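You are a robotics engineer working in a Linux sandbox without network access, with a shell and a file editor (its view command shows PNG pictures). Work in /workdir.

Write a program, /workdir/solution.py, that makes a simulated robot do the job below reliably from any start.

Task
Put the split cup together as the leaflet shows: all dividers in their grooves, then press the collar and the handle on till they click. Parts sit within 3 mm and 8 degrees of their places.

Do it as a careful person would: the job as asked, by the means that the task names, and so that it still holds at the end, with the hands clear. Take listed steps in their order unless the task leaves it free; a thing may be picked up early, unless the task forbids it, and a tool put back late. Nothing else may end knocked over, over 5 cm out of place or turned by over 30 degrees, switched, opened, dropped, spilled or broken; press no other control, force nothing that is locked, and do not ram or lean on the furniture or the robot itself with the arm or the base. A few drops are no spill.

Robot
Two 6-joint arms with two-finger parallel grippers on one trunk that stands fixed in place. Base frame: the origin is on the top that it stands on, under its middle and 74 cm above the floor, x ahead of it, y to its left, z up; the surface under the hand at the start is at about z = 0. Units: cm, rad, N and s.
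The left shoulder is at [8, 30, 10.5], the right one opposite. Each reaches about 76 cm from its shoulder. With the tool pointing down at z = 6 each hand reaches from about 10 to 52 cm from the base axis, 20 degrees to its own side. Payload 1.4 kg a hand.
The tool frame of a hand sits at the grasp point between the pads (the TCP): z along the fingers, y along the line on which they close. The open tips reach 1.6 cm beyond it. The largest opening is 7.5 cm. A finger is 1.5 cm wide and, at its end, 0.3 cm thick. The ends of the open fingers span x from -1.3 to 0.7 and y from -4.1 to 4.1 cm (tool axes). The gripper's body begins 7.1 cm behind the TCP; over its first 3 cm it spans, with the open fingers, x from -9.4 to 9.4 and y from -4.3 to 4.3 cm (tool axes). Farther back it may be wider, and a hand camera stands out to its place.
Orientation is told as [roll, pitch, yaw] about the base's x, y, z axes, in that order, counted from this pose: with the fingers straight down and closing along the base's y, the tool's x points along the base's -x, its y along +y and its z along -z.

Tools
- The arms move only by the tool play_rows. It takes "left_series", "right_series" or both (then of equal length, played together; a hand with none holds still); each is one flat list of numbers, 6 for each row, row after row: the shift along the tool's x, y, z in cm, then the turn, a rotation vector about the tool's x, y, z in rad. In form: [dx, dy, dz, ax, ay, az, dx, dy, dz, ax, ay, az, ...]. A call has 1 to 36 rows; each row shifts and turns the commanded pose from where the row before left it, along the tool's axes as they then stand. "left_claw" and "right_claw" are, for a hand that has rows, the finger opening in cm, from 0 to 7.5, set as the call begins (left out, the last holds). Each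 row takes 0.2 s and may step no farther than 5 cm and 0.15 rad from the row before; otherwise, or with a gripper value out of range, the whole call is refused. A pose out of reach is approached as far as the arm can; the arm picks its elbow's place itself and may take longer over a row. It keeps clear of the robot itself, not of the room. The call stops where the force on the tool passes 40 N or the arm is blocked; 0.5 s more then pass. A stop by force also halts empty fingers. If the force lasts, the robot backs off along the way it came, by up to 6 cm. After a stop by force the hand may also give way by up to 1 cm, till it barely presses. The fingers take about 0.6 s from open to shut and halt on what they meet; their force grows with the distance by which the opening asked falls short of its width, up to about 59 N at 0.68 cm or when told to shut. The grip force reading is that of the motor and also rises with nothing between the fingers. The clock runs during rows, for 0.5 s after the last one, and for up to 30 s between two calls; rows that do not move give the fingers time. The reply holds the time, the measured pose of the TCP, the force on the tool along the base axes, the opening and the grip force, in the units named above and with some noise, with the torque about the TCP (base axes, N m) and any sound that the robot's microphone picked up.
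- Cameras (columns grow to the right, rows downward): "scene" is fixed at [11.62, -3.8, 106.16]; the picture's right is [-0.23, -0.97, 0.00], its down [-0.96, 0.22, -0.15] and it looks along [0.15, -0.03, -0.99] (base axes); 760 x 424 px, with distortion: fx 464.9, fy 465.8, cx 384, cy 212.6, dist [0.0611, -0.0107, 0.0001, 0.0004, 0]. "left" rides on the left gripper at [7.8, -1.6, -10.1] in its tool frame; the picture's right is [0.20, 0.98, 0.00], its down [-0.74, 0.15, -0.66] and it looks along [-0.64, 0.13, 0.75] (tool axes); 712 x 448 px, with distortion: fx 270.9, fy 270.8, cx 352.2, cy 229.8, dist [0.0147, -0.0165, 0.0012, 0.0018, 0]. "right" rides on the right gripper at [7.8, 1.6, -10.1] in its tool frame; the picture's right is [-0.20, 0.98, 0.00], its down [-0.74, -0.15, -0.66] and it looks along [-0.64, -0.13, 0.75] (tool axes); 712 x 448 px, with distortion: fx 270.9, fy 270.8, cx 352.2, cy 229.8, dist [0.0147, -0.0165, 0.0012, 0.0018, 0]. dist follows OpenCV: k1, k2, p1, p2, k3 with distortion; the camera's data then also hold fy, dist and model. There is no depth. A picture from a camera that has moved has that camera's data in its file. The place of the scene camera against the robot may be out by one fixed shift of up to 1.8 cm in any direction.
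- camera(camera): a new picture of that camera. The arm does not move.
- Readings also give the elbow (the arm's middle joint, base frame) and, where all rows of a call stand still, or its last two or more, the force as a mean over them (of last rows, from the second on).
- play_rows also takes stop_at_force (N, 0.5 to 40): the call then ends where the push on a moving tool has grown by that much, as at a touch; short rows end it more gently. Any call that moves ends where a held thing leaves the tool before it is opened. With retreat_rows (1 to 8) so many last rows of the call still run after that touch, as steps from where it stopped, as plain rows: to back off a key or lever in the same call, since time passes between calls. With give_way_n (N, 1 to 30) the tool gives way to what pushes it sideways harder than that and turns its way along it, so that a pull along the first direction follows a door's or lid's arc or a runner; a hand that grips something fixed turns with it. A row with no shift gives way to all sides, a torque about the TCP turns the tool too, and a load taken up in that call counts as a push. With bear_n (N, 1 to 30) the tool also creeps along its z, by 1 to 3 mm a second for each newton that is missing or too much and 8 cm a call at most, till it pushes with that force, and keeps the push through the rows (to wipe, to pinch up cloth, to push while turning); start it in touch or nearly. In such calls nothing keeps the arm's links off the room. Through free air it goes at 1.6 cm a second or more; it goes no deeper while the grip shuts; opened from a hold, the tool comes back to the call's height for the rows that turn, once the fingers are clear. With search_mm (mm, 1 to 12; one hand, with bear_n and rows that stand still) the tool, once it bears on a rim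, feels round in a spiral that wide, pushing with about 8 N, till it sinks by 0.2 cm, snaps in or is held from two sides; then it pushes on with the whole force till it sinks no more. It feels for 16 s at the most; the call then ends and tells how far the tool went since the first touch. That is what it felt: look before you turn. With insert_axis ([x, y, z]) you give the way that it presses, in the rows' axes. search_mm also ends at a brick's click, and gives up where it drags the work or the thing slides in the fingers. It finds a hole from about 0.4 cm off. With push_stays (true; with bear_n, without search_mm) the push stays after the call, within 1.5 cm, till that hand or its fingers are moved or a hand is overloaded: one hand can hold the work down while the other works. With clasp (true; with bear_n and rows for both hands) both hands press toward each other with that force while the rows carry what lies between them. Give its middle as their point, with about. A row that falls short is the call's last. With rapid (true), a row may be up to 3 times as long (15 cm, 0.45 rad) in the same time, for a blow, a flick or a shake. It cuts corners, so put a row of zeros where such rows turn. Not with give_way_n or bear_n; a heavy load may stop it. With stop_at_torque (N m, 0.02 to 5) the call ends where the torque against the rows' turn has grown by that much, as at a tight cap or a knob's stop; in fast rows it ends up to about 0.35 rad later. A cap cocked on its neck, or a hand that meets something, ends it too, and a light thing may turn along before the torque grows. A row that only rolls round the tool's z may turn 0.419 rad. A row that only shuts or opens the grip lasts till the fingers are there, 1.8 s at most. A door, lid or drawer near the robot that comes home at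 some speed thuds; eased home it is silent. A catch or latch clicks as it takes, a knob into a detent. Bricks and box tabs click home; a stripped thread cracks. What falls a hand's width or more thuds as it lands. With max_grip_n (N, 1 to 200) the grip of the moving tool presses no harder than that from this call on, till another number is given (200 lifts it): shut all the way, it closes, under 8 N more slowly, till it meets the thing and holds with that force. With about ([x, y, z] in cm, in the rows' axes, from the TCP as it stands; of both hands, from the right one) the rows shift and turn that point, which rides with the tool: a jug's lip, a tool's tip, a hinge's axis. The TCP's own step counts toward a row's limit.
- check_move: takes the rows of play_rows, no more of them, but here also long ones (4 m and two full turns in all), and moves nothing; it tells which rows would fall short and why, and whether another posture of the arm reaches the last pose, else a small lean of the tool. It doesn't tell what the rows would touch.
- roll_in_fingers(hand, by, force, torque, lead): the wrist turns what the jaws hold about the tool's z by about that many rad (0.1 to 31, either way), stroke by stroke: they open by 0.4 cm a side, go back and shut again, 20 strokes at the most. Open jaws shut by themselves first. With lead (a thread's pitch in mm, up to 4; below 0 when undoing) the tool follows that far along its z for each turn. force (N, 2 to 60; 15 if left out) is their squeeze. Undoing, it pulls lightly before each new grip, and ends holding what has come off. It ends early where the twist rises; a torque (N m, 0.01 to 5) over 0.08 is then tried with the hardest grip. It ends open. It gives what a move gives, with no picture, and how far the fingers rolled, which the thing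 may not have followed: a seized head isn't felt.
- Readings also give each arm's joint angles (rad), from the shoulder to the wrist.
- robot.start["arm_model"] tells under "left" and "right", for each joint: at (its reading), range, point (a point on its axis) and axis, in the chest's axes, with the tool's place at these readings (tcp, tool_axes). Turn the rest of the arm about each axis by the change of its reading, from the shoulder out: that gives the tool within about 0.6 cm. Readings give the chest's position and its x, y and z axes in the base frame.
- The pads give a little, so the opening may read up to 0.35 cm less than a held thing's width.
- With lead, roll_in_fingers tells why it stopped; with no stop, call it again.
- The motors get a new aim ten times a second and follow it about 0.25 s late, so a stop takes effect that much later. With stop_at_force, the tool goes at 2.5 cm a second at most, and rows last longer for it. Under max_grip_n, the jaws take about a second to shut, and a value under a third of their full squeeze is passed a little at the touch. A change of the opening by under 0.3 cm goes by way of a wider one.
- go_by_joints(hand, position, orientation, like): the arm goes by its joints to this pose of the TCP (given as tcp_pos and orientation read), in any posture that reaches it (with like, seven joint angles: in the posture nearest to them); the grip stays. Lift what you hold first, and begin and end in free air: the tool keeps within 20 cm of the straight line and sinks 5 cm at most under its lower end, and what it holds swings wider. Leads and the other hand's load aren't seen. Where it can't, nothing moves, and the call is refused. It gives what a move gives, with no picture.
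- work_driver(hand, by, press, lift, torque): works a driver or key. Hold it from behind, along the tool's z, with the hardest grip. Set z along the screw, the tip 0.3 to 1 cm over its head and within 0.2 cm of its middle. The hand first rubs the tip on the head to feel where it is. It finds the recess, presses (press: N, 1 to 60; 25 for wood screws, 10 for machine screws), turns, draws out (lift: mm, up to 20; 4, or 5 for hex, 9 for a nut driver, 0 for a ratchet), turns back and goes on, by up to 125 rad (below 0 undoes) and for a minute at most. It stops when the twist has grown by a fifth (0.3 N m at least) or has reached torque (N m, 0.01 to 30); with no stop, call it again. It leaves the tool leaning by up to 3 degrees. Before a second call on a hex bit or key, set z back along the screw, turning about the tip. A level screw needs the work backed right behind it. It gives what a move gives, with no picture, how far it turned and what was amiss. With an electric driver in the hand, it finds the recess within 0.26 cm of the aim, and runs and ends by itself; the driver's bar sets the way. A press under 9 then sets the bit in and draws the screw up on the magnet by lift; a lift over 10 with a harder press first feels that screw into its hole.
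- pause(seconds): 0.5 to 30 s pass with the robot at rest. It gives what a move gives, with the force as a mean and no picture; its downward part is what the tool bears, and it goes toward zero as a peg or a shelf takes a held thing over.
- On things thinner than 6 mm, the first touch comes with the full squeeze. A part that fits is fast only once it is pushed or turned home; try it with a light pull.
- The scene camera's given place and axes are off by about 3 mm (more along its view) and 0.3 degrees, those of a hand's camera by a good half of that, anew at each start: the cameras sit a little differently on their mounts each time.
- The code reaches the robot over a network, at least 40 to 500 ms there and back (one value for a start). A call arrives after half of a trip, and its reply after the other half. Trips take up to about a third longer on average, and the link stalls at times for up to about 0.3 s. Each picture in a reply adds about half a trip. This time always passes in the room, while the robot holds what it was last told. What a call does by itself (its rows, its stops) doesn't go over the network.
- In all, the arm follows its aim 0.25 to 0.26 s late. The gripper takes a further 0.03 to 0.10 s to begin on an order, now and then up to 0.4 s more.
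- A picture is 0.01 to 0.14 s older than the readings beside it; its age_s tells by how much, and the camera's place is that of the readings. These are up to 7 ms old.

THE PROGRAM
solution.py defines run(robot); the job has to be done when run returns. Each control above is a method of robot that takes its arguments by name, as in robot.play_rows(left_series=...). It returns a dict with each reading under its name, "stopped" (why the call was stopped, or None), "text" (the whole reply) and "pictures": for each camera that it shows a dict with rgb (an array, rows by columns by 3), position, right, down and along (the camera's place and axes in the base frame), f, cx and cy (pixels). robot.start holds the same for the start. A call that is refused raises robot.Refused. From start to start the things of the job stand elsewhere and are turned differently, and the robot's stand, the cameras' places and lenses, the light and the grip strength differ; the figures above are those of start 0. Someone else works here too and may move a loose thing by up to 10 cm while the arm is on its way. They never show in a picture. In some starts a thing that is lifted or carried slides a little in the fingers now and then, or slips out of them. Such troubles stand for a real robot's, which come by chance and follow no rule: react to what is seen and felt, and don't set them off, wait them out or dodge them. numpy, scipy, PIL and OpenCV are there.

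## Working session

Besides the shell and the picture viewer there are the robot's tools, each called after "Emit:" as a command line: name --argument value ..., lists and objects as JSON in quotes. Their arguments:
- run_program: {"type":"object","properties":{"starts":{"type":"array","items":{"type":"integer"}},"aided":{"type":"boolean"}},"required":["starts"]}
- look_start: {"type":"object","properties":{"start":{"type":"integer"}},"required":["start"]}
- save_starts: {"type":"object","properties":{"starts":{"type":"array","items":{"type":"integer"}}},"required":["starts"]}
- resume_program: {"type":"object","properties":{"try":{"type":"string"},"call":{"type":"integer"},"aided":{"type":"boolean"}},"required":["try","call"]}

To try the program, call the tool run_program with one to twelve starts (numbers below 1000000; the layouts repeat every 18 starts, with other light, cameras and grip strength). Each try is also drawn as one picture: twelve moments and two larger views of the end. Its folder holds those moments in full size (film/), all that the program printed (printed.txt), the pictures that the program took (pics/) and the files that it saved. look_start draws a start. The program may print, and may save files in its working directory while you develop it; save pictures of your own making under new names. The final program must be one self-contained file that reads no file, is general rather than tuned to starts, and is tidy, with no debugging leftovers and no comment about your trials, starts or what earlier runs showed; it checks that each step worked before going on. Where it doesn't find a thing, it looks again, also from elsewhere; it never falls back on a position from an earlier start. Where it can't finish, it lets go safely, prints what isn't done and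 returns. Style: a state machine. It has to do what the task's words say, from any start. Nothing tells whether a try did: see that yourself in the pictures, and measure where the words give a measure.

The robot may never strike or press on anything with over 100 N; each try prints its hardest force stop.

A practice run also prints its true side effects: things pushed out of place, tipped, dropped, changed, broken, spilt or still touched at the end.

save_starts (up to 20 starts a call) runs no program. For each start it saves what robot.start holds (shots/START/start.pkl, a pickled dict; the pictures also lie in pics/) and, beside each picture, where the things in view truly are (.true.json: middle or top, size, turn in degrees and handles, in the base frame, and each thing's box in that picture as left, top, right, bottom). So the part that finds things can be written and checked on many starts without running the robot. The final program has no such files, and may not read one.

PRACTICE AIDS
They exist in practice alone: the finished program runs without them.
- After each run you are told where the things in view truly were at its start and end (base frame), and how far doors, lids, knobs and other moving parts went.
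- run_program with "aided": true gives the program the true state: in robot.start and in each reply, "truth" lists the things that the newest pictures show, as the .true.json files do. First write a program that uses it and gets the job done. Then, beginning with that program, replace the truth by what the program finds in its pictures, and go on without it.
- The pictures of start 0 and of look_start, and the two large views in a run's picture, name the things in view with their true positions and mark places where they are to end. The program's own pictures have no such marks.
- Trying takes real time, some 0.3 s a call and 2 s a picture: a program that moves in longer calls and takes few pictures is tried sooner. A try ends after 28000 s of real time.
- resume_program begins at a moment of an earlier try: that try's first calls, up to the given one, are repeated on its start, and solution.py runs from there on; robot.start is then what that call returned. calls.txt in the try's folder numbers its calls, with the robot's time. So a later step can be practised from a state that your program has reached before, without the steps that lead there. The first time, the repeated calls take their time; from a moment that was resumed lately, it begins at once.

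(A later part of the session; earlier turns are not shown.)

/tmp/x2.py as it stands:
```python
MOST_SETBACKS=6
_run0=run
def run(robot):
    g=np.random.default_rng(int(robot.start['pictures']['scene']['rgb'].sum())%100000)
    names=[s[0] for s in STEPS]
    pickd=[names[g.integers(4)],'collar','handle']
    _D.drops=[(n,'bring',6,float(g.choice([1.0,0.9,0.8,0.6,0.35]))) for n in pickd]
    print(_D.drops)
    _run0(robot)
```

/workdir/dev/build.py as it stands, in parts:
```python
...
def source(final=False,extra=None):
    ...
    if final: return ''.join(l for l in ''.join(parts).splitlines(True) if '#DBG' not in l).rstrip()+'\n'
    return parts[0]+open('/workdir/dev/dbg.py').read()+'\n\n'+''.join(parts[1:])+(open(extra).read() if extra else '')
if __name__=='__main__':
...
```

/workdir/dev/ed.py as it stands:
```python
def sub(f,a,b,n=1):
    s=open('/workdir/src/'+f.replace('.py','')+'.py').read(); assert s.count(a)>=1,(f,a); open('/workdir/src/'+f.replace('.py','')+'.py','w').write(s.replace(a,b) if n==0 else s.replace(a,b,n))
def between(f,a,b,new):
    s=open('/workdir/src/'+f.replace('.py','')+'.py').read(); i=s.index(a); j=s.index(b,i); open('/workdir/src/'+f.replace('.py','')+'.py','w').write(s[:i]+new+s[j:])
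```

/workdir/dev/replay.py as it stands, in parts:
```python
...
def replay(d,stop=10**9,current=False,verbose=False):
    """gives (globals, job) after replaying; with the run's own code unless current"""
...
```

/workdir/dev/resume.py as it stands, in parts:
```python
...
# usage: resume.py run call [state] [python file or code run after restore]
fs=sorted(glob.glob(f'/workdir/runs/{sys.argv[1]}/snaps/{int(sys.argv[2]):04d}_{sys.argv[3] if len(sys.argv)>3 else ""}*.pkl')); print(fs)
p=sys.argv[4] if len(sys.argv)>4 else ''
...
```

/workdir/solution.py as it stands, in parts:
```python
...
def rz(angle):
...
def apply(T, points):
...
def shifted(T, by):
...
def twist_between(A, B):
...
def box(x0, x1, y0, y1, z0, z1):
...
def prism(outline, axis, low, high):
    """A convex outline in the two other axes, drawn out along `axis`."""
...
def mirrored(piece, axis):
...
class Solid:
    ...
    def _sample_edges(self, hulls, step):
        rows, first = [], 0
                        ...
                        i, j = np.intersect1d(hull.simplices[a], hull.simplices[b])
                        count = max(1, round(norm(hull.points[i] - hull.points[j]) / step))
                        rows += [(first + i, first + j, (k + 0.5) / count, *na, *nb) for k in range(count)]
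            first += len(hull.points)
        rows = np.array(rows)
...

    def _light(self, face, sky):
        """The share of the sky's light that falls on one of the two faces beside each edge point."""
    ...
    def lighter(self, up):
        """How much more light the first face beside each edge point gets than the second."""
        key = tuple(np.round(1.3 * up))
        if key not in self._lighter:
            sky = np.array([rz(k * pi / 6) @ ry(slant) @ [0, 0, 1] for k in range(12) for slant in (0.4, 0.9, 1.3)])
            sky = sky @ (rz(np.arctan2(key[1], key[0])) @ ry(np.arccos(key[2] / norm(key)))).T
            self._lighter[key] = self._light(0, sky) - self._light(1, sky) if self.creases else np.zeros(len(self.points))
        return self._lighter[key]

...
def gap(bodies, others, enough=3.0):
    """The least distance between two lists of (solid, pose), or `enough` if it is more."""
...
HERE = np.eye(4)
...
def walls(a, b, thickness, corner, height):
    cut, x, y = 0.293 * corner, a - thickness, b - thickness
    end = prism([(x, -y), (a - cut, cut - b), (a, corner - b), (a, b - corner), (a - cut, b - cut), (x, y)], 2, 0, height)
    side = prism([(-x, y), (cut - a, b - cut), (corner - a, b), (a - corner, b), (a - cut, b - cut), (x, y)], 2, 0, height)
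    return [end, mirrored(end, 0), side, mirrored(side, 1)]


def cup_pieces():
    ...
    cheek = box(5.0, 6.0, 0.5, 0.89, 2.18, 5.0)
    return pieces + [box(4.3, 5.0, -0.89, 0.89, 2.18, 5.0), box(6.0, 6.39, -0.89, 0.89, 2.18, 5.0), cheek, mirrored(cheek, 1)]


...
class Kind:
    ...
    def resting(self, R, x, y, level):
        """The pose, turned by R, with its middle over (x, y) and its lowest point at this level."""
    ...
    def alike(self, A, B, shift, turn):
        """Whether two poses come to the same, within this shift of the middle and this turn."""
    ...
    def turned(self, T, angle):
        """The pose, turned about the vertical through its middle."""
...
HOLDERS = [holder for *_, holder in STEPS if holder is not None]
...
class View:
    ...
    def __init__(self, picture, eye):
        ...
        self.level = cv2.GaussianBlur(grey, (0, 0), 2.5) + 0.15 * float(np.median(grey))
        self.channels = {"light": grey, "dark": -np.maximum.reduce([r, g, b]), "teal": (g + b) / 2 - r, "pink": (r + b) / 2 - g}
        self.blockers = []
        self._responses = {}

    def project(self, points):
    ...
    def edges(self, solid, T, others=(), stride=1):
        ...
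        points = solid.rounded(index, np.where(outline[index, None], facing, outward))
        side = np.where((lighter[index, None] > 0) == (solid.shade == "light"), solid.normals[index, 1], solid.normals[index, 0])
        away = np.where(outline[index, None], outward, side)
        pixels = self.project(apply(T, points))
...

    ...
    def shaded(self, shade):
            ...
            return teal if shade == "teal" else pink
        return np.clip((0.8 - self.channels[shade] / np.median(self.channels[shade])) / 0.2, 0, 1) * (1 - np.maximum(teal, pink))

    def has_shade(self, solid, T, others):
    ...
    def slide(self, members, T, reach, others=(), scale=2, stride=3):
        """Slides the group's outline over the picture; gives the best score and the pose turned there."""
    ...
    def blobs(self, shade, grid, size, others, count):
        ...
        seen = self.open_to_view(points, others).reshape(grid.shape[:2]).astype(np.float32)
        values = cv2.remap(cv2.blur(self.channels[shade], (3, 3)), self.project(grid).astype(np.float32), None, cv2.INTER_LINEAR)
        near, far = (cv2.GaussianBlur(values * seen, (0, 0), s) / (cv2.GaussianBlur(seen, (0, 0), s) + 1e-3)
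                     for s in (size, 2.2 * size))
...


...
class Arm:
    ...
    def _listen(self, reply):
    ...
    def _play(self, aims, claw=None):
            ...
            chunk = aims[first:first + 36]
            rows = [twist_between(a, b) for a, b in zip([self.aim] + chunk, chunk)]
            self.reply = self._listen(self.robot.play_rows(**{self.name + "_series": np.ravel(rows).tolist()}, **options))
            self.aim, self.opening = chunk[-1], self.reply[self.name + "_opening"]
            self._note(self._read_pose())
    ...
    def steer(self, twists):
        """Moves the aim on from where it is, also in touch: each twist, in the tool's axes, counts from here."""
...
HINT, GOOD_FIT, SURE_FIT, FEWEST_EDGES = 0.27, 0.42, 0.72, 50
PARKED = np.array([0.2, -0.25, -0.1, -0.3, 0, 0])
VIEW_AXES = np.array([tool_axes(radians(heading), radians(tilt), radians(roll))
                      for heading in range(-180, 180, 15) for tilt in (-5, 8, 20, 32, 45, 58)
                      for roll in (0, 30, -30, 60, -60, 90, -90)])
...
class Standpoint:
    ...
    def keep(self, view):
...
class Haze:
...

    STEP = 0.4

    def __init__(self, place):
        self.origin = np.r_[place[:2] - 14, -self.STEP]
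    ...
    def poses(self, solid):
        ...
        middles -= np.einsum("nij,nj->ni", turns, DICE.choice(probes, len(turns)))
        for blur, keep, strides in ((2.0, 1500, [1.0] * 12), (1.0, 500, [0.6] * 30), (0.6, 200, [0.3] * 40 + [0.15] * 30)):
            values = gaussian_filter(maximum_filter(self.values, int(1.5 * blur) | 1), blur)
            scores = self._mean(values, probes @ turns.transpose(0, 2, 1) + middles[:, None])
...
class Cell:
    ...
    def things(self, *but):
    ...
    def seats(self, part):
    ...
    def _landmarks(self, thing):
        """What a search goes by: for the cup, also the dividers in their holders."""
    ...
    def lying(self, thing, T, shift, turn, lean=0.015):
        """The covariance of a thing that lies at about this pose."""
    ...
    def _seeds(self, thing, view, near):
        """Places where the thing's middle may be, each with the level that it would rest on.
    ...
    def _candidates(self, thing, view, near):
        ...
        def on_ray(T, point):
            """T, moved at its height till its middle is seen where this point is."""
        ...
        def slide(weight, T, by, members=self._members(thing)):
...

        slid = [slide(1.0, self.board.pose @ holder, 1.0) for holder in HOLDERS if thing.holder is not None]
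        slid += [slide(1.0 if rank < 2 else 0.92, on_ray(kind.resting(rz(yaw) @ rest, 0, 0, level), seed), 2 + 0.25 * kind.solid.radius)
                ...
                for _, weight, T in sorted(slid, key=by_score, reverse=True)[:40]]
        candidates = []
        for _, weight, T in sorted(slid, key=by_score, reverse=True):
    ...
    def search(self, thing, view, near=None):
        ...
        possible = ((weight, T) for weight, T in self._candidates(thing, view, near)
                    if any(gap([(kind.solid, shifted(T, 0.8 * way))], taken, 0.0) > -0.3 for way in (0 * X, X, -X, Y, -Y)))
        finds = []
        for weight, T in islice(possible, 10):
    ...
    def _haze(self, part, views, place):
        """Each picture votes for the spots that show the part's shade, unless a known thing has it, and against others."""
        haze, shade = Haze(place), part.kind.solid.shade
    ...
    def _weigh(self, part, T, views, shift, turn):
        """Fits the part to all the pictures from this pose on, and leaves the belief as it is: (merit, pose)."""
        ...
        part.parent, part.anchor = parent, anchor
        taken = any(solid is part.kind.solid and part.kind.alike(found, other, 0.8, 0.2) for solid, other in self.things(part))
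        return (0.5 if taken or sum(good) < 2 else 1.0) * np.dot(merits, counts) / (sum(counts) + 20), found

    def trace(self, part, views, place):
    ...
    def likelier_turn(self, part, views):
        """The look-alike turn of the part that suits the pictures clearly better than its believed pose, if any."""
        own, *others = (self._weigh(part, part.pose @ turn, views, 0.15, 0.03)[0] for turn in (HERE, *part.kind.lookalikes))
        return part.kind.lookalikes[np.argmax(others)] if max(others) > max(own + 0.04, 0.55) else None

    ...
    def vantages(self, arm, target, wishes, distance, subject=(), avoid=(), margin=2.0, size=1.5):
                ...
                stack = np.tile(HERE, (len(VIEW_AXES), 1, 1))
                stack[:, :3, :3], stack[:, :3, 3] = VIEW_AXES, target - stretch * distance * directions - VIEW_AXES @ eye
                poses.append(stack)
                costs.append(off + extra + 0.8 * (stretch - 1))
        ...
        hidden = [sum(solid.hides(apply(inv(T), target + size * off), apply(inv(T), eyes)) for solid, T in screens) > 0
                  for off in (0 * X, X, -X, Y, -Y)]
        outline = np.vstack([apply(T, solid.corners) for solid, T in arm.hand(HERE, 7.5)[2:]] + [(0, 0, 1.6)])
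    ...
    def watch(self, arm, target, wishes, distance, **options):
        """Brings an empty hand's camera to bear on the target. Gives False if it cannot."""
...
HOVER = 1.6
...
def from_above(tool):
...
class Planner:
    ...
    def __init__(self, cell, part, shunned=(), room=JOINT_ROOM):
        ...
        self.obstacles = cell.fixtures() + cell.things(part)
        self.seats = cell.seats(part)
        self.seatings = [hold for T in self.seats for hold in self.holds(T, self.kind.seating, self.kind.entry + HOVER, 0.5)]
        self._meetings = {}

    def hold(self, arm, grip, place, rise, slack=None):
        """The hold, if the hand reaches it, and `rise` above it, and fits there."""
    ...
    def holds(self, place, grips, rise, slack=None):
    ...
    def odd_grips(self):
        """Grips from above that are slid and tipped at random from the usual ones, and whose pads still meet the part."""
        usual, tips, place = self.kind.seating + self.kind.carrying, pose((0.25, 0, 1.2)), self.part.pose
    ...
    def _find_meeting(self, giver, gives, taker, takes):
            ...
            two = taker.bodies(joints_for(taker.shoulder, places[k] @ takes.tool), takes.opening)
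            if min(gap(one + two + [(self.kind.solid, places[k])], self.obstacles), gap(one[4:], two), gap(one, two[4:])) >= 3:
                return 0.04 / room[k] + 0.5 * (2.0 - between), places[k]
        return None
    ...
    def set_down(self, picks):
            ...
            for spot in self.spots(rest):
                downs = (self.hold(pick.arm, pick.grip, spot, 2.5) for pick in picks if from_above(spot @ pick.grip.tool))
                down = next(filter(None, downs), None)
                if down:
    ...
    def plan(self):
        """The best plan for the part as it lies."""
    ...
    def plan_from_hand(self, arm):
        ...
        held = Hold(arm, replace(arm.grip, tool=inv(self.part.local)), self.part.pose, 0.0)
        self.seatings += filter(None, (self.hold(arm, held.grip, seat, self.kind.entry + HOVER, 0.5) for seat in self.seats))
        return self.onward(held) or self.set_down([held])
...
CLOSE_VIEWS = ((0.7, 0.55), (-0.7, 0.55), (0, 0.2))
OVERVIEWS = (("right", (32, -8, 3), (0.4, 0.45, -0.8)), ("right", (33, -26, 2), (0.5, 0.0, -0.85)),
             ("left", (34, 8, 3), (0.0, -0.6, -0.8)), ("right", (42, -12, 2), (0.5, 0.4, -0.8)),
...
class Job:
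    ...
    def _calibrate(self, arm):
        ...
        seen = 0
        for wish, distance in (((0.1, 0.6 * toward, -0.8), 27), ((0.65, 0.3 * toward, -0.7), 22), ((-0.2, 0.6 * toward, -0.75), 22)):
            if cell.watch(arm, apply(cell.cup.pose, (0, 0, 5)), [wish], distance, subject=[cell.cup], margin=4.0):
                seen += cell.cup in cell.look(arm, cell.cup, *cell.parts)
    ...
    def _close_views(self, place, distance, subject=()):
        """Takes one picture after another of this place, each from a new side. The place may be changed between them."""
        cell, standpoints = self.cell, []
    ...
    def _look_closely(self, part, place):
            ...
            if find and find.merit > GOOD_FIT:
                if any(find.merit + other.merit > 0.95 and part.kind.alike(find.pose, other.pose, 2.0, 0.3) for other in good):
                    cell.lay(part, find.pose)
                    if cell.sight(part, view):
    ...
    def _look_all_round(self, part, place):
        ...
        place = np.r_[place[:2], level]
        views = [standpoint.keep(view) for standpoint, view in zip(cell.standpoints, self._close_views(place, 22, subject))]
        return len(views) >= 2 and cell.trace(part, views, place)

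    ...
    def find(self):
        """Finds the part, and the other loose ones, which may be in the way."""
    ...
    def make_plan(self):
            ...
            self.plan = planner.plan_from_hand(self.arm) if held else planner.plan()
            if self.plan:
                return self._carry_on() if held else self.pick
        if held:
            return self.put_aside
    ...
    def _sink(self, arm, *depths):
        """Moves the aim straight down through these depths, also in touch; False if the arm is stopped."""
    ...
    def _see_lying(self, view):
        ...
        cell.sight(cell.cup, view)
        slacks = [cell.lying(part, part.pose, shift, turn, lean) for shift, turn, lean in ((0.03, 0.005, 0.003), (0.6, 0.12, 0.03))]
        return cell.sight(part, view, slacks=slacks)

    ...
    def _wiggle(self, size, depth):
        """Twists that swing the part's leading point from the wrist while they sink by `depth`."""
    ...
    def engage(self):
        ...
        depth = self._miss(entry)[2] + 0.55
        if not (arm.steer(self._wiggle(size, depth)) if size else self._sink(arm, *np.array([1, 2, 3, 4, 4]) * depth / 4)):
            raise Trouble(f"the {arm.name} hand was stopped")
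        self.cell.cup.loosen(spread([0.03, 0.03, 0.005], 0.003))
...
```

```bash
cd /workdir/dev; cat > /tmp/e4.py <<'E'
import sys; sys.path.insert(0,'/workdir/dev')
from ed import *
sub('b_solid','''        key = tuple(np.round(1.3 * up))
        if key not in self._lighter:
''','''        if not self.creases:
            return np.zeros(len(self.points))
        key = tuple(np.round(1.3 * up))
        if key not in self._lighter:
''')
sub('b_solid',' - self._light(1, sky) if self.creases else np.zeros(len(self.points))',' - self._light(1, sky)')
sub('b_solid','''                        count = max(1, round(norm(hull.points[i] - hull.points[j]) / step))
                        rows += [(first + i, first + j, (k + 0.5) / count, *na, *nb) for k in range(count)]
''','''                        n = max(1, round(norm(hull.points[i] - hull.points[j]) / step))
                        rows += [(first + i, first + j, (k + 0.5) / n, *na, *nb) for k in range(n)]
''')
between('c_kit','    end = prism([(x, -y)','    return [end,','''    end = [(x, -y), (a - cut, cut - b), (a, corner - b), (a, b - corner), (a - cut, b - cut), (x, y)]
    side = [(-x, y), (cut - a, b - cut), (corner - a, b), (a - corner, b), (a - cut, b - cut), (x, y)]
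    end, side = prism(end, 2, 0, height), prism(side, 2, 0, height)
''')
sub('c_kit','''    return pieces + [box(4.3, 5.0, -0.89, 0.89, 2.18, 5.0), box(6.0, 6.39, -0.89, 0.89, 2.18, 5.0), cheek, mirrored(cheek, 1)]
''','''    lug = [box(4.3, 5.0, -0.89, 0.89, 2.18, 5.0), box(6.0, 6.39, -0.89, 0.89, 2.18, 5.0), cheek, mirrored(cheek, 1)]
    return pieces + lug
''')
sub('d_view','''"dark": -np.maximum.reduce([r, g, b]), "teal"''','''"dark": -np.maximum.reduce([r, g, b]),
                         "teal"''')
sub('d_view','''        side = np.where((lighter[index, None] > 0) == (solid.shade == "light"), solid.normals[index, 1], solid.normals[index, 0])
''','''        side = solid.normals[index, ((lighter[index] > 0) == (solid.shade == "light")).astype(int)]
''')
sub('d_view','''        return np.clip((0.8 - self.channels[shade] / np.median(self.channels[shade])) / 0.2, 0, 1) * (1 - np.maximum(teal, pink))
''','''        brightness = self.channels[shade] / np.median(self.channels[shade])
        return np.clip((0.8 - brightness) / 0.2, 0, 1) * (1 - np.maximum(teal, pink))
''')
sub('d_view','''        values = cv2.remap(cv2.blur(self.channels[shade], (3, 3)), self.project(grid).astype(np.float32), None, cv2.INTER_LINEAR)
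''','''        smooth = cv2.blur(self.channels[shade], (3, 3))
        values = cv2.remap(smooth, self.project(grid).astype(np.float32), None, cv2.INTER_LINEAR)
''')
sub('e_arm','''            rows = [twist_between(a, b) for a, b in zip([self.aim] + chunk, chunk)]
            self.reply = self._listen(self.robot.play_rows(**{self.name + "_series": np.ravel(rows).tolist()}, **options))
''','''            series = np.ravel([twist_between(a, b) for a, b in zip([self.aim] + chunk, chunk)]).tolist()
            self.reply = self._listen(self.robot.play_rows(**{self.name + "_series": series}, **options))
''')
sub('f_cell','''        for blur, keep, strides in ((2.0, 1500, [1.0] * 12), (1.0, 500, [0.6] * 30), (0.6, 200, [0.3] * 40 + [0.15] * 30)):
''','''        for blur, keep, strides in self.CLIMBS:
''')
sub('f_cell','''    STEP = 0.4
''','''    STEP = 0.4
    CLIMBS = ((2.0, 1500, [1.0] * 12), (1.0, 500, [0.6] * 30), (0.6, 200, [0.3] * 40 + [0.15] * 30))
''')
between('f_cell','        slid = [slide(1.0, self.board.pose @ holder, 1.0)','        candidates = []','''        def refine(weight, T):
            turns = (kind.turned(T, turn) for turn in (-0.09, 0, 0.09))
            return max((slide(weight, turned, 1.0, self._landmarks(thing)) for turned in turns), key=by_score)

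        leeway = 2 + 0.25 * kind.solid.radius
        slid = [slide(1.0, self.board.pose @ holder, 1.0) for holder in HOLDERS if thing.holder is not None]
        slid += [slide(1.0 if rank < 2 else 0.92, on_ray(kind.resting(rz(yaw) @ rest, 0, 0, level), seed), leeway)
                 for seed, level in self._seeds(thing, view, near)
                 for rank, rest in enumerate(kind.rests[:None if thing.astray else kind.usual])
                 for yaw in np.arange(0, 2 * pi, pi / 12)]
        slid = [refine(weight, T) for _, weight, T in sorted(slid, key=by_score, reverse=True)[:40]]
''')
sub('f_cell','''                    if any(gap([(kind.solid, shifted(T, 0.8 * way))], taken, 0.0) > -0.3 for way in (0 * X, X, -X, Y, -Y)))
''','''                    if any(gap([(kind.solid, shifted(T, 0.8 * way))], taken, 0.0) > -0.3 for way in CROSS))
''')
sub('f_cell','for off in (0 * X, X, -X, Y, -Y)]','for off in CROSS]')
sub('f_cell','''PARKED = np''','''CROSS = (0 * X, X, -X, Y, -Y)
PARKED = np''')
sub('f_cell','''"""Each picture votes for the spots that show the part's shade, unless a known thing has it, and against others."""''',
 '''"""Each picture votes for spots that show the part's shade, unless a known thing has it, and against others."""''')
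sub('f_cell','''        taken = any(solid is part.kind.solid and part.kind.alike(found, other, 0.8, 0.2) for solid, other in self.things(part))
''','''        taken = any(solid is part.kind.solid and part.kind.alike(found, other, 0.8, 0.2)
                    for solid, other in self.things(part))
''')
sub('f_cell','''        own, *others = (self._weigh(part, part.pose @ turn, views, 0.15, 0.03)[0] for turn in (HERE, *part.kind.lookalikes))
''','''        turns = part.kind.lookalikes
        own, *others = (self._weigh(part, part.pose @ turn, views, 0.15, 0.03)[0] for turn in (HERE, *turns))
''')
sub('f_cell','return part.kind.lookalikes[np.argmax(others)]','return turns[np.argmax(others)]')
sub('f_cell','''                stack[:, :3, :3], stack[:, :3, 3] = VIEW_AXES, target - stretch * distance * directions - VIEW_AXES @ eye
''','''                stack[:, :3, :3] = VIEW_AXES
                stack[:, :3, 3] = target - stretch * distance * directions - VIEW_AXES @ eye
''')
sub('g_plan','''        self.seats = cell.seats(part)
        self.seatings = [hold for T in self.seats for hold in self.holds(T, self.kind.seating, self.kind.entry + HOVER, 0.5)]
''','''        self.seats, self.hover = cell.seats(part), self.kind.entry + HOVER
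        self.seatings = [hold for T in self.seats for hold in self.holds(T, self.kind.seating, self.hover, 0.5)]
''')
sub('g_plan','seat, self.kind.entry + HOVER, 0.5) for seat','seat, self.hover, 0.5) for seat')
sub('g_plan','"""Grips from above that are slid and tipped at random from the usual ones, and whose pads still meet the part."""','"""Grips from above, slid and tipped at random from the usual ones, whose pads still meet the part."""')
sub('g_plan','''            if min(gap(one + two + [(self.kind.solid, places[k])], self.obstacles), gap(one[4:], two), gap(one, two[4:])) >= 3:
''','''            apart = min(gap(one[4:], two), gap(one, two[4:]))
            if min(apart, gap(one + two + [(self.kind.solid, places[k])], self.obstacles)) >= 3:
''')
sub('g_plan','''spot, 2.5) for pick in picks if from_above(spot @ pick.grip.tool))''','''spot, 2.5)
                         for pick in picks if from_above(spot @ pick.grip.tool))''')
between('h_job','        for wish, distance in (((0.1, 0.6 * toward','            if cell.watch(arm, apply(cell.cup.pose, (0, 0, 5))','''        for (x, y, z), distance in CALIBRATION_VIEWS:
            wish = (x, y * toward, z)
''')
sub('h_job','OVERVIEWS = (','CALIBRATION_VIEWS = (((0.1, 0.6, -0.8), 27), ((0.65, 0.3, -0.7), 22), ((-0.2, 0.6, -0.75), 22))\nOVERVIEWS = (')
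sub('h_job','"""Takes one picture after another of this place, each from a new side. The place may be changed between them."""','"""Takes one picture after another of this place, each from a new side. The place may change between them."""')
sub('h_job','''0.95 and part.kind.alike(find.pose, other.pose, 2.0, 0.3) for other in good):''','''0.95 and part.kind.alike(find.pose, other.pose, 2.0, 0.3)
                       for other in good):''')
sub('h_job','''        views = [standpoint.keep(view) for standpoint, view in zip(cell.standpoints, self._close_views(place, 22, subject))]
''','''        pictures = self._close_views(place, 22, subject)
        views = [standpoint.keep(view) for standpoint, view in zip(cell.standpoints, pictures)]
''')
sub('h_job','''        slacks = [cell.lying(part, part.pose, shift, turn, lean) for shift, turn, lean in ((0.03, 0.005, 0.003), (0.6, 0.12, 0.03))]
''','''        slacks = cell.lying(part, part.pose, 0.03, 0.005, 0.003), cell.lying(part, part.pose, 0.6, 0.12, 0.03)
''')
sub('h_job','''        if not (arm.steer(self._wiggle(size, depth)) if size else self._sink(arm, *np.array([1, 2, 3, 4, 4]) * depth / 4)):
''','''        depths = np.array([1, 2, 3, 4, 4]) * depth / 4
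        if not (arm.steer(self._wiggle(size, depth)) if size else self._sink(arm, *depths)):
''')
sub('h_job','''        if self.plan:
            self.shunned += [hold.grip.number for hold in (self.plan.pick, self.plan.seat) if hold and self.setbacks > 1]
''','''        if self.plan and self.setbacks > 1:
            self.shunned += [hold.grip.number for hold in (self.plan.pick, self.plan.seat) if hold]
''')
E
python3 /tmp/e4.py; python3 build.py final;  awk 'length>120 {print FILENAME": "FNR": "length": "$0}' ../solution.py; grep -n "count" ../solution.py | head -40
cat > /tmp/t4.py <<'E'
import sys; sys.path.insert(0,'/workdir/dev')
from replay import *
import time
t=time.time()
G,job=replay('/workdir/runs/'+sys.argv[1],current=True)
print([p.name for p in job.cell.seated],time.time()-t)
E
python3 /tmp/t4.py 020_start66
```

```text
2283 lines
7:from itertools import count, islice, product
120:    With `creases`, edges between a well lit face and a shaded one count too.
288:    number: int = field(default_factory=count().__next__)
433:    count: int
439:        return self.share * self.count / (self.count + 8) - 0.006 * max(0.0, self.misfit - 12)
604:        total, count, middle = 0.0, 0, []
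611:            count += len(pixels)
613:        if count < 8:
618:        return total[v, u] / (count + 8), pose(R=rot(np.cross(a, b))) @ T
635:    def blobs(self, shade, grid, size, others, count):
645:        return points[peaks[np.argsort(-contrast.ravel()[peaks])[:count]]]
948:            count = 1
950:                leg = [self.tool_at(a + (b - a) * k / count) for k in range(count + 1)]
955:                count = int(count * worst) + 1
968:        count = int(norm(T[:3, 3] - start[:3, 3]) / step) + 1
969:        stops = [joints_for(self.shoulder, blend(start, T, (k + 1) / count)) for k in range(count)]
978:            count = int(max(norm(twist[:3]) / 3, norm(twist[3:]) / 0.1)) + 1
979:            filled += [blend(a, b, (k + 1) / count) for k in range(count)]
983:        """Moves the aim on from where it is, also in touch: each twist, in the tool's axes, counts from here."""
1180:        good = fit.merit >= GOOD_FIT and (thing is not self.cup or fit.count >= FEWEST_EDGES)
1183:        return good, fit.merit, fit.count
1196:                good, merits, counts = zip(*(self._fit(thing, view) for view in order))
1197:                edges = sum(counts) + 1
1198:                score = np.dot(merits, counts) / edges - rank * (0.03 + 2 / edges)
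1209:        _, merits, counts = zip(*(self._fit(thing, view) for view in views))
1211:        return max(merits) < HINT and max(counts) >= 20
1327:        good, merits, counts = zip(*(self._fit(part, view) for view in views))
1333:        return (0.5 if taken or sum(good) < 2 else 1.0) * np.dot(merits, counts) / (sum(counts) + 20), found
1402:            count = int(np.abs(b - a) @ JOINT_REACH / 2.5) + 2
1403:            return all(clear(a + (b - a) * k / count, *terms) for k in sorted(range(1, count), key=lambda k: -(k & -k)))
1459:        `wishes` are the directions to look along. The `subject` things do not count as being in the way
1530:    """Finds grips for one part that leave the joints this `room`; `shunned` ones have failed and count as awkward."""
1551:        failures = self.shunned.count(grip.number)
The cup is put together.
['first tall divider', 'second tall divider', 'first short divider', 'second short divider', 'collar', 'handle'] 82.42127060890198
```

```bash
cd /workdir/dev; cat > /tmp/e5.py <<'E'
import sys; sys.path.insert(0,'/workdir/dev')
from ed import *
sub('a_math','from itertools import count, islice, product','from itertools import count as counter, islice, product')
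sub('c_kit','default_factory=count().__next__','default_factory=counter().__next__')
E
python3 /tmp/e5.py; python3 build.py /tmp/x2.py
```

```text
2459 lines
```

Emit:
run_program --starts '[54,55,56,57]' --aided true

```text
start 54: the program ran to its end; ended at 966 s after 526 calls; force stops 0; side effects: sc cup tipped; picture: runs/022_start54/film.png
truly, at the start (base frame, cm): tall divider middle [26.5, 6.0, 7.2], turned -90.0 degrees; tall divider middle [33.5, 18.0, 7.2], turned -90.0 degrees; short divider middle [26.5, 18.0, 6.3], turned -90.0 degrees; short divider middle [33.5, 6.0, 6.3], turned -90.0 degrees; spout collar middle [38.0, -35.1, 2.7], turned -168.0 degrees; cup handle middle [47.3, -14.1, 2.6], turned 137.0 degrees; split cup middle [29.5, -9.1, 5.3], turned -90.0 degrees; divider board middle [35.5, -8.0, 3.4], turned -90.0 degrees; folded teal painting shirt middle [38.0, 56.5, 3.1], turned -89.0 degrees; folded teal painting shirt middle [39.0, 56.9, 1.0], turned -91.0 degrees; split cup leaflet middle [63.1, -10.8, 13.3], turned -90.0 degrees
truly, at the end (base frame, cm): tall divider middle [26.9, -27.7, 6.1], turned 73.0 degrees; tall divider middle [25.3, -27.3, 6.1], turned 73.0 degrees; short divider middle [23.6, -27.0, 6.1], turned 73.0 degrees; short divider middle [28.3, -28.8, 6.1], turned 73.0 degrees; spout collar middle [42.9, 0.7, 3.4], turned -94.0 degrees; cup handle middle [46.1, -6.6, 2.6], turned 158.0 degrees; split cup middle [25.3, -29.8, 7.2], turned 74.0 degrees; folded teal painting shirt middle [38.0, 56.5, 3.1], turned -89.0 degrees; divider board middle [35.5, -8.0, 3.4], turned -90.0 degrees; split cup leaflet middle [63.1, -10.8, 13.3], turned -90.0 degrees
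[('first short divider', 'bring', 6, 0.35), ('collar', 'bring', 6, 0.9), ('handle', 'bring', 6, 0.9)]
bring: the left arm was stopped on its way
bring: the right arm was stopped on its way
align: the collar is not in the hand as it should be
bring: the collar is not in the hand as it should be
bring: the cup is not seen where it stood
bring: the cup is not seen where it stood
bring: the cup is not seen where it stood
bring: the cup is not seen where it stood
Not done: collar, handle

start 55: the program ran to its end; ended at 565 s after 377 calls; force stops 0; side effects: none; picture: runs/022_start55/film.png
truly, at the start (base frame, cm): tall divider middle [26.5, 6.0, 7.2], turned -90.0 degrees; tall divider middle [33.5, 18.0, 7.2], turned -90.0 degrees; short divider middle [26.5, 18.0, 6.3], turned -90.0 degrees; short divider middle [33.5, 6.0, 6.3], turned -90.0 degrees; spout collar middle [29.8, -24.7, 2.7], turned 135.0 degrees; cup handle middle [42.7, 9.4, 2.6], turned -104.0 degrees; split cup middle [29.5, -9.1, 5.3], turned -90.0 degrees; divider board middle [35.5, -8.0, 3.4], turned -90.0 degrees; folded teal painting shirt middle [38.0, 56.5, 3.1], turned -89.0 degrees; folded teal painting shirt middle [39.0, 56.9, 1.0], turned -91.0 degrees; split cup leaflet middle [63.0, -8.0, 13.3], turned -90.0 degrees; red long-sleeved shirt middle [11.2, 57.4, 2.5]
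truly, at the end (base frame, cm): tall divider middle [30.3, -7.9, 7.6], turned -90.0 degrees; tall divider middle [28.6, -7.9, 7.6], turned -90.0 degrees; short divider middle [26.9, -7.9, 6.7], turned -90.0 degrees; short divider middle [32.0, -7.9, 6.7], turned -90.0 degrees; spout collar middle [33.7, -20.9, 2.5], turned -165.0 degrees; cup handle middle [42.7, 9.4, 2.6], turned -104.0 degrees; folded teal painting shirt middle [38.0, 56.5, 3.1], turned -89.0 degrees; folded teal painting shirt middle [39.0, 56.9, 1.0], turned -91.0 degrees; split cup middle [29.4, -9.0, 5.3], turned -90.0 degrees; divider board middle [35.5, -8.0, 3.4], turned -90.0 degrees; red long-sleeved shirt middle [11.2, 57.4, 2.5]
[('first short divider', 'bring', 6, 0.35), ('collar', 'bring', 6, 0.6), ('handle', 'bring', 6, 0.8)]
bring: the left arm was stopped on its way
bring: the right arm was stopped on its way
pick: the fingers did not shut on the collar as they should
pick: the fingers did not shut on the collar as they should
pick: the fingers did not shut on the collar as they should
pick: the fingers did not shut on the collar as they should
pick: the fingers did not shut on the collar as they should
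pick: the fingers did not shut on the collar as they should
Not done: collar, handle

start 56: the program ran to its end; ended at 1042 s after 525 calls; force stops 0; side effects: none; picture: runs/022_start56/film.png
truly, at the start (base frame, cm): tall divider middle [26.5, 16.0, 7.2], turned -90.0 degrees; tall divider middle [33.5, 28.0, 7.2], turned -90.0 degrees; short divider middle [26.5, 28.0, 6.3], turned -90.0 degrees; short divider middle [33.5, 16.0, 6.3], turned -90.0 degrees; spout collar middle [34.8, -26.2, 2.7], turned -5.0 degrees; cup handle middle [26.4, -24.3, 2.6], turned 179.0 degrees; divider board middle [35.5, 2.0, 3.4], turned -90.0 degrees; split cup middle [29.5, 0.9, 5.3], turned -90.0 degrees; split cup leaflet middle [63.0, 2.0, 13.3], turned -90.0 degrees; folded teal painting shirt middle [38.0, 66.5, 3.1], turned -89.0 degrees; folded teal painting shirt middle [39.0, 66.9, 1.0], turned -91.0 degrees
truly, at the end (base frame, cm): tall divider middle [30.4, 2.0, 7.6], turned 90.0 degrees; tall divider middle [28.6, 2.0, 7.6], turned -90.0 degrees; short divider middle [27.0, 1.9, 6.7], turned -90.0 degrees; short divider middle [32.1, 1.9, 6.7], turned -90.0 degrees; spout collar middle [29.5, 3.3, 8.7], turned -90.0 degrees; cup handle middle [29.5, -5.4, 5.4], turned -90.0 degrees; split cup middle [29.5, 0.9, 5.3], turned -90.0 degrees; folded teal painting shirt middle [38.0, 66.5, 3.1], turned -89.0 degrees; divider board middle [35.5, 2.0, 3.4], turned -90.0 degrees; folded teal painting shirt middle [39.0, 66.9, 1.0], turned -91.0 degrees
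[('first tall divider', 'bring', 6, 0.35), ('collar', 'bring', 6, 0.9), ('handle', 'bring', 6, 0.35)]
bring: the left arm was stopped on its way
bring: the right arm was stopped on its way
bring: the left arm was stopped on its way
The cup is put together.

start 57: the program ran to its end; ended at 921 s after 429 calls; force stops 0; side effects: none; picture: runs/022_start57/film.png
truly, at the start (base frame, cm): tall divider middle [26.5, 16.0, 7.2], turned -90.0 degrees; tall divider middle [33.5, 28.0, 7.2], turned -90.0 degrees; short divider middle [26.5, 28.0, 6.3], turned -90.0 degrees; short divider middle [33.5, 16.0, 6.3], turned -90.0 degrees; spout collar middle [24.6, -22.3, 2.7], turned 135.0 degrees; cup handle middle [47.7, 4.5, 2.6], turned -131.0 degrees; divider board middle [35.5, 2.0, 3.4], turned -90.0 degrees; split cup middle [29.5, 0.9, 5.3], turned -90.0 degrees; split cup leaflet middle [63.0, 2.0, 13.3], turned -90.0 degrees; folded teal painting shirt middle [38.0, 66.5, 3.1], turned -89.0 degrees; folded teal painting shirt middle [39.0, 66.9, 1.0], turned -91.0 degrees
truly, at the end (base frame, cm): tall divider middle [30.3, 1.9, 7.6], turned -90.0 degrees; tall divider middle [28.6, 2.0, 7.6], turned 90.0 degrees; short divider middle [26.9, 1.9, 6.7], turned -90.0 degrees; short divider middle [32.0, 1.9, 6.7], turned -90.0 degrees; spout collar middle [29.5, 3.3, 8.7], turned -90.0 degrees; cup handle middle [29.5, -5.4, 5.4], turned -90.0 degrees; folded teal painting shirt middle [38.0, 66.5, 3.1], turned -89.0 degrees; split cup middle [29.5, 0.9, 5.3], turned -90.0 degrees; folded teal painting shirt middle [39.0, 66.9, 1.0], turned -91.0 degrees; divider board middle [35.5, 2.0, 3.4], turned -90.0 degrees
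[('second tall divider', 'bring', 6, 0.6), ('collar', 'bring', 6, 0.6), ('handle', 'bring', 6, 0.9)]
bring: the left arm was stopped on its way
pick: the fingers did not shut on the second tall divider as they should
pick: the second tall divider is no longer where it was
bring: the right arm was stopped on its way
bring: the right arm was stopped on its way
The cup is put together.
```

```bash
cd /workdir/dev; grep -an "INJECT" ../runs/022_start54/log.txt | cut -c1-80; awk '/INJECTED DROP collar/{f=1} f' ../runs/022_start54/log.txt | grep -av "   [lrks]:\|   trace\|   also" | cut -c1-230 | head -90
```

```text
218:[162 248s] INJECTED DROP first short divider bring chest axes: [[1.0, 0.0, 0
415:[315 473s] INJECTED DROP collar bring chest axes: [[1.0, 0.0, 0.0], [0.0, 1.
[315 473s] INJECTED DROP collar bring chest axes: [[1.0, 0.0, 0.0], [0.0, 1.0, 0.0], [0.0, 0.0, 1.0]]
[315 473s] !! right test drop []
[315 473s] TROUBLE the right arm was stopped on its way 
[315 473s] STATE recover collar
[316 474s] STATE lost collar
[317 476s] STATE find collar
[328 499s]    search kept:collar 0.00 None
[328 499s]    search kept:collar 0.30 (array([35.79, -5.  ,  2.64]), -102, array([0., 0., 1.]))
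[328 499s]    search kept:collar 0.00 None
[328 499s] traced 0.5674085597543758 False [29.28 -8.1   9.62] up [-0.21 -0.18  0.96] yaw -89.82672008482017 [([30.1, -8.3, 9.7], -91.0, 16)]
[328 499s] [('collar', array([29.27, -8.09,  9.62])), ('handle', array([45.05, -6.12,  2.56]))]
[328 499s] checked h=0.00 [1.5  0.48 0.74] [-10.3  12.2   0.4] sd [0.02 0.02 0.02] [0.2 0.2 0.2] inhand 
[328 499s] STATE make_plan collar
[328 499s] PLAN right w0.87 at[0.2 4.4 2.2] z[-0.2  0.5 -0.8] x[-0.1 -0.8 -0.5] room0.28 c0.7 | seat right w0.87 at[0.2 4.4 2.2] z[-0.   0.3 -0.9] x[ 0.  -0.9 -0.3] room0.28 c0.8 | meet None | spot None
[328 499s] STATE pick collar
[336 551s] grasped [ 0.07 -0.   -0.06 -0.    0.01  0.  ] right lag [ 0.16 -0.03 -0.02] F [1.11, -0.19, -0.25] open 0.97 grip 58.9
[337 552s] lifted right lag [-0.1   0.06  0.42] F [-1.3, -0.2, -3.4] open 0.97 grip 58.1
[338 552s] STATE bring collar
[340 560s] helper [24.19 -0.76 22.16] [ 0.53 -0.49 -0.69] 26.900245130020394
[344 560s] LOOKALIKE collar 0.62 [0.15 0.21 0.19 0.15 0.16 0.15 0.16]
[344 560s] arrived h=2.60 [ 0.09  0.04 -0.06] [-0.5 -1.   0.2] sd [0.18 0.19 0.17] [0.5 0.3 0.4] inhand [-0.05 -0.04 -0.04  0.03  1.16 -1.5 ]
[350 571s] lined h=1.90 [0.3  0.26 0.51] [ 0.4 -0.3 -0.3] sd [0.19 0.2  0.17] [0.5 0.3 0.4] inhand [-0.11 -0.04 -0.42 -0.19  1.57 -1.46]
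[350 571s] STATE align collar
[356 577s] TROUBLE the collar is not in the hand as it should be 
[356 577s] STATE recover collar
[359 582s] STATE inspect collar
[363 590s] STATE make_plan collar
[363 590s] PLAN right w0.87 at[0.2 4.4 2.1] z[-0.1  0.4 -0.9] x[-0.  -0.9 -0.4] room0.24 c0.0 | seat right w0.87 at[0.2 4.4 2.1] z[ 0.1  0.2 -1. ] x[-0.  -1.  -0.2] room0.26 c2.5 | meet None | spot None
[363 590s] STATE bring collar
[366 603s] helper [22.24  3.08 20.49] [ 0.61 -0.61 -0.5 ] 27.036205250111166
[370 603s] LOOKALIKE collar 0.59 [0.16 0.2  0.19 0.18 0.15 0.16 0.16]
[370 603s] arrived h=2.60 [-0.6  -1.02  0.6 ] [-3.   1.1 -0.1] sd [0.19 0.2  0.19] [0.5 0.4 0.5] inhand [-0.07 -0.04 -0.04 -0.56  1.24 -1.29]
[376 614s] TROUBLE the collar is not in the hand as it should be 
[376 614s] STATE recover collar
[379 618s] STATE inspect collar
[383 627s] STATE put_aside collar
[389 642s] set down [ 0.05  0.1  -0.32  0.01 -0.01 -0.01] right lag [-0.1   0.19 -0.25] F [-0.2, -1.0, 2.8] open 0.0 grip 44.1
[391 646s] STATE find collar
[403 682s]    search kept:collar 0.00 None
[403 682s]    search kept:collar 0.31 (array([ 30.54, -31.21,   2.57]), 38, array([-0.03,  0.  , -1.  ]))
[403 682s]    search kept:collar 0.38 (array([26.63, -9.28,  2.57]), 1, array([-0.03,  0.  , -1.  ]))
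[403 682s] traced 0.6566720567671015 False [ 25.   -22.81   6.83] up [ 0.77 -0.4   0.5 ] yaw -52.02858495366783 [([25.5, -22.7, 6.8], -53.0, 60)]
[403 682s] [('collar', array([ 24.88, -22.76,   6.8 ])), ('handle', array([44.98, -6.12,  2.56]))]
[403 682s] checked h=0.00 [17.51 -2.63 -8.34] [-18.7 -38.8  23.5] sd [0.24 0.26 0.18] [0.5 0.5 0.5] inhand 
[403 682s] STATE make_plan collar
[403 682s] PLAN left w0.87 at[ 0.2 -4.4  2. ] z[-0.1 -0.9 -0.5] x[-0.4  0.5 -0.8] room0.26 c0.7 | seat left w0.87 at[ 0.2 -4.4  2. ] z[ 0.1 -0.3 -0.9] x[ 0.1  0.9 -0.3] room0.25 c1.0 | meet None | spot None
[403 682s] STATE pick collar
[413 727s] grasped [ 0.12  0.   -0.04  0.    0.    0.  ] left lag [ 0.16  0.09 -0.23] F [-0.45, 0.56, 0.69] open 0.75 grip 59.1
[414 729s] lifted left lag [-0.14 -0.08  1.2 ] F [0.2, -0.1, -0.7] open 0.75 grip 58.8
[415 729s] STATE bring collar
[417 739s] helper [ 22.36 -18.42  25.09] [ 0.49  0.63 -0.6 ] 31.909138038031386
[421 739s] LOOKALIKE collar 0.73 [0.48 0.57 0.22 0.23 0.21 0.21 0.19]
[421 739s] arrived h=2.60 [-0.03 -0.05  0.49] [ 0.3 -0.9  0.6] sd [0.27 0.29 0.26] [0.7 0.6 0.6] inhand [ 0.28  0.05  0.05 -0.53  2.11  0.15]
[425 745s] TROUBLE the cup is not seen where it stood 
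[425 745s] STATE recover collar
[428 748s] STATE inspect collar
[432 756s] STATE make_plan collar
[432 756s] PLAN left w0.87 at[ 0.5 -4.5  2. ] z[ 0.1 -0.3 -0.9] x[ 0.1  0.9 -0.3] room0.24 c0.0 | seat left w0.87 at[ 0.5 -4.5  2. ] z[ 0.1 -0.3 -0.9] x[ 0.1  0.9 -0.3] room0.25 c2.6 | meet None | spot None
[432 756s] STATE bring collar
[435 767s] helper [ 22.36 -18.11  25.06] [ 0.49  0.63 -0.61] 31.74545315150473
[439 767s] LOOKALIKE collar 0.75 [0.47 0.55 0.2  0.23 0.19 0.19 0.18]
[439 767s] arrived h=2.60 [ 0.03 -0.07 -0.16] [ 0.   0.3 -0.2] sd [0.25 0.25 0.24] [0.6 0.5 0.6] inhand [ 0.31  0.07  0.07 -0.96  1.82  0.37]
[444 774s] TROUBLE the cup is not seen where it stood 
[444 774s] STATE recover collar
[447 777s] STATE inspect collar
[449 784s] !! right None ['right hand out of reach, approached as far as the arm can: row 6 (row 6: the arm would meet the other arm; short by 0.1 cm and 0.07 rad)']
[450 785s] !! right None ['right hand out of reach, approached as far as the arm can: row 2 (row 2: the arm would meet the other arm; short by 0.2 cm and 0.122 rad)']
[451 786s] !! right None ['right hand out of reach, approached as far as the arm can: row 2 (row 2: the arm would meet the other arm; short by 0.2 cm and 0.122 rad)']
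[452 788s] !! right None ['right hand out of reach, approached as far as the arm can: row 2 (row 2: the arm would meet the other arm; short by 0.1 cm and 0.122 rad)']
[453 789s] !! right None ['right hand out of reach, approached as far as the arm can: row 2 (row 2: the arm would meet the other arm; short by 0.1 cm and 0.122 rad)']
[454 791s] !! right None ['right hand out of reach, approached as far as the arm can: row 2 (row 2: the arm would meet the other arm; short by 0.1 cm and 0.122 rad)']
[455 792s] !! right None ['right hand out of reach, approached as far as the arm can: row 2 (row 2: the arm would meet the other arm; short by 0.3 cm and 0.122 rad)']
[458 794s] STATE make_plan collar
[458 794s] PLAN left w0.87 at[ 0.6 -4.5  2. ] z[ 0.1 -0.3 -0.9] x[ 0.1  0.9 -0.3] room0.24 c0.0 | seat left w0.87 at[ 0.6 -4.5  2. ] z[ 0.1 -0.3 -0.9] x[ 0.   0.9 -0.3] room0.25 c4.1 | meet None | spot None
[458 794s] STATE bring collar
[461 805s] helper [ 22.62 -18.25  25.  ] [ 0.48  0.63 -0.61] 31.6121292209234
[465 805s] LOOKALIKE collar 0.74 [0.19 0.55 0.2  0.22 0.17 0.19 0.17]
[465 805s] arrived h=2.60 [-0.02 -0.01  0.05] [0.1 0.4 0.2] sd [0.25 0.25 0.24] [0.6 0.5 0.6] inhand [ 0.32  0.08  0.09 -1.35  1.65  0.43]
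[468 811s] TROUBLE the cup is not seen where it stood 
[468 811s] STATE recover collar
[471 814s] STATE inspect collar
[475 823s] STATE put_aside collar
[478 832s] set down [ 0.1   0.05 -0.26  0.   -0.    0.  ] left lag [-0.01  0.11 -0.3 ] F [0.5, 0.0, 2.9] open 0.75 grip 58.6
[480 835s] STATE find collar
[481 840s] freeing fingers left 4
[494 876s]    search kept:collar 0.36 (array([42.07,  0.97,  2.64]), -85, array([0., 0., 1.]))
[494 876s]    search kept:collar 0.00 None
[494 876s]    search kept:collar 0.42 (array([41.8 ,  1.01,  2.64]), -88, array([0., 0., 1.]))
[494 876s] traced 0.6096326472755886 False [41.77  1.02  3.27] up [ 0.21 -0.    0.98] yaw -91.03175525124765 [([42.8, 0.7, 3.4], -92.0, 12)]
[494 876s] [('collar', array([41.75,  1.05,  3.24])), ('handle', array([44.99, -6.12,  2.55]))]
```

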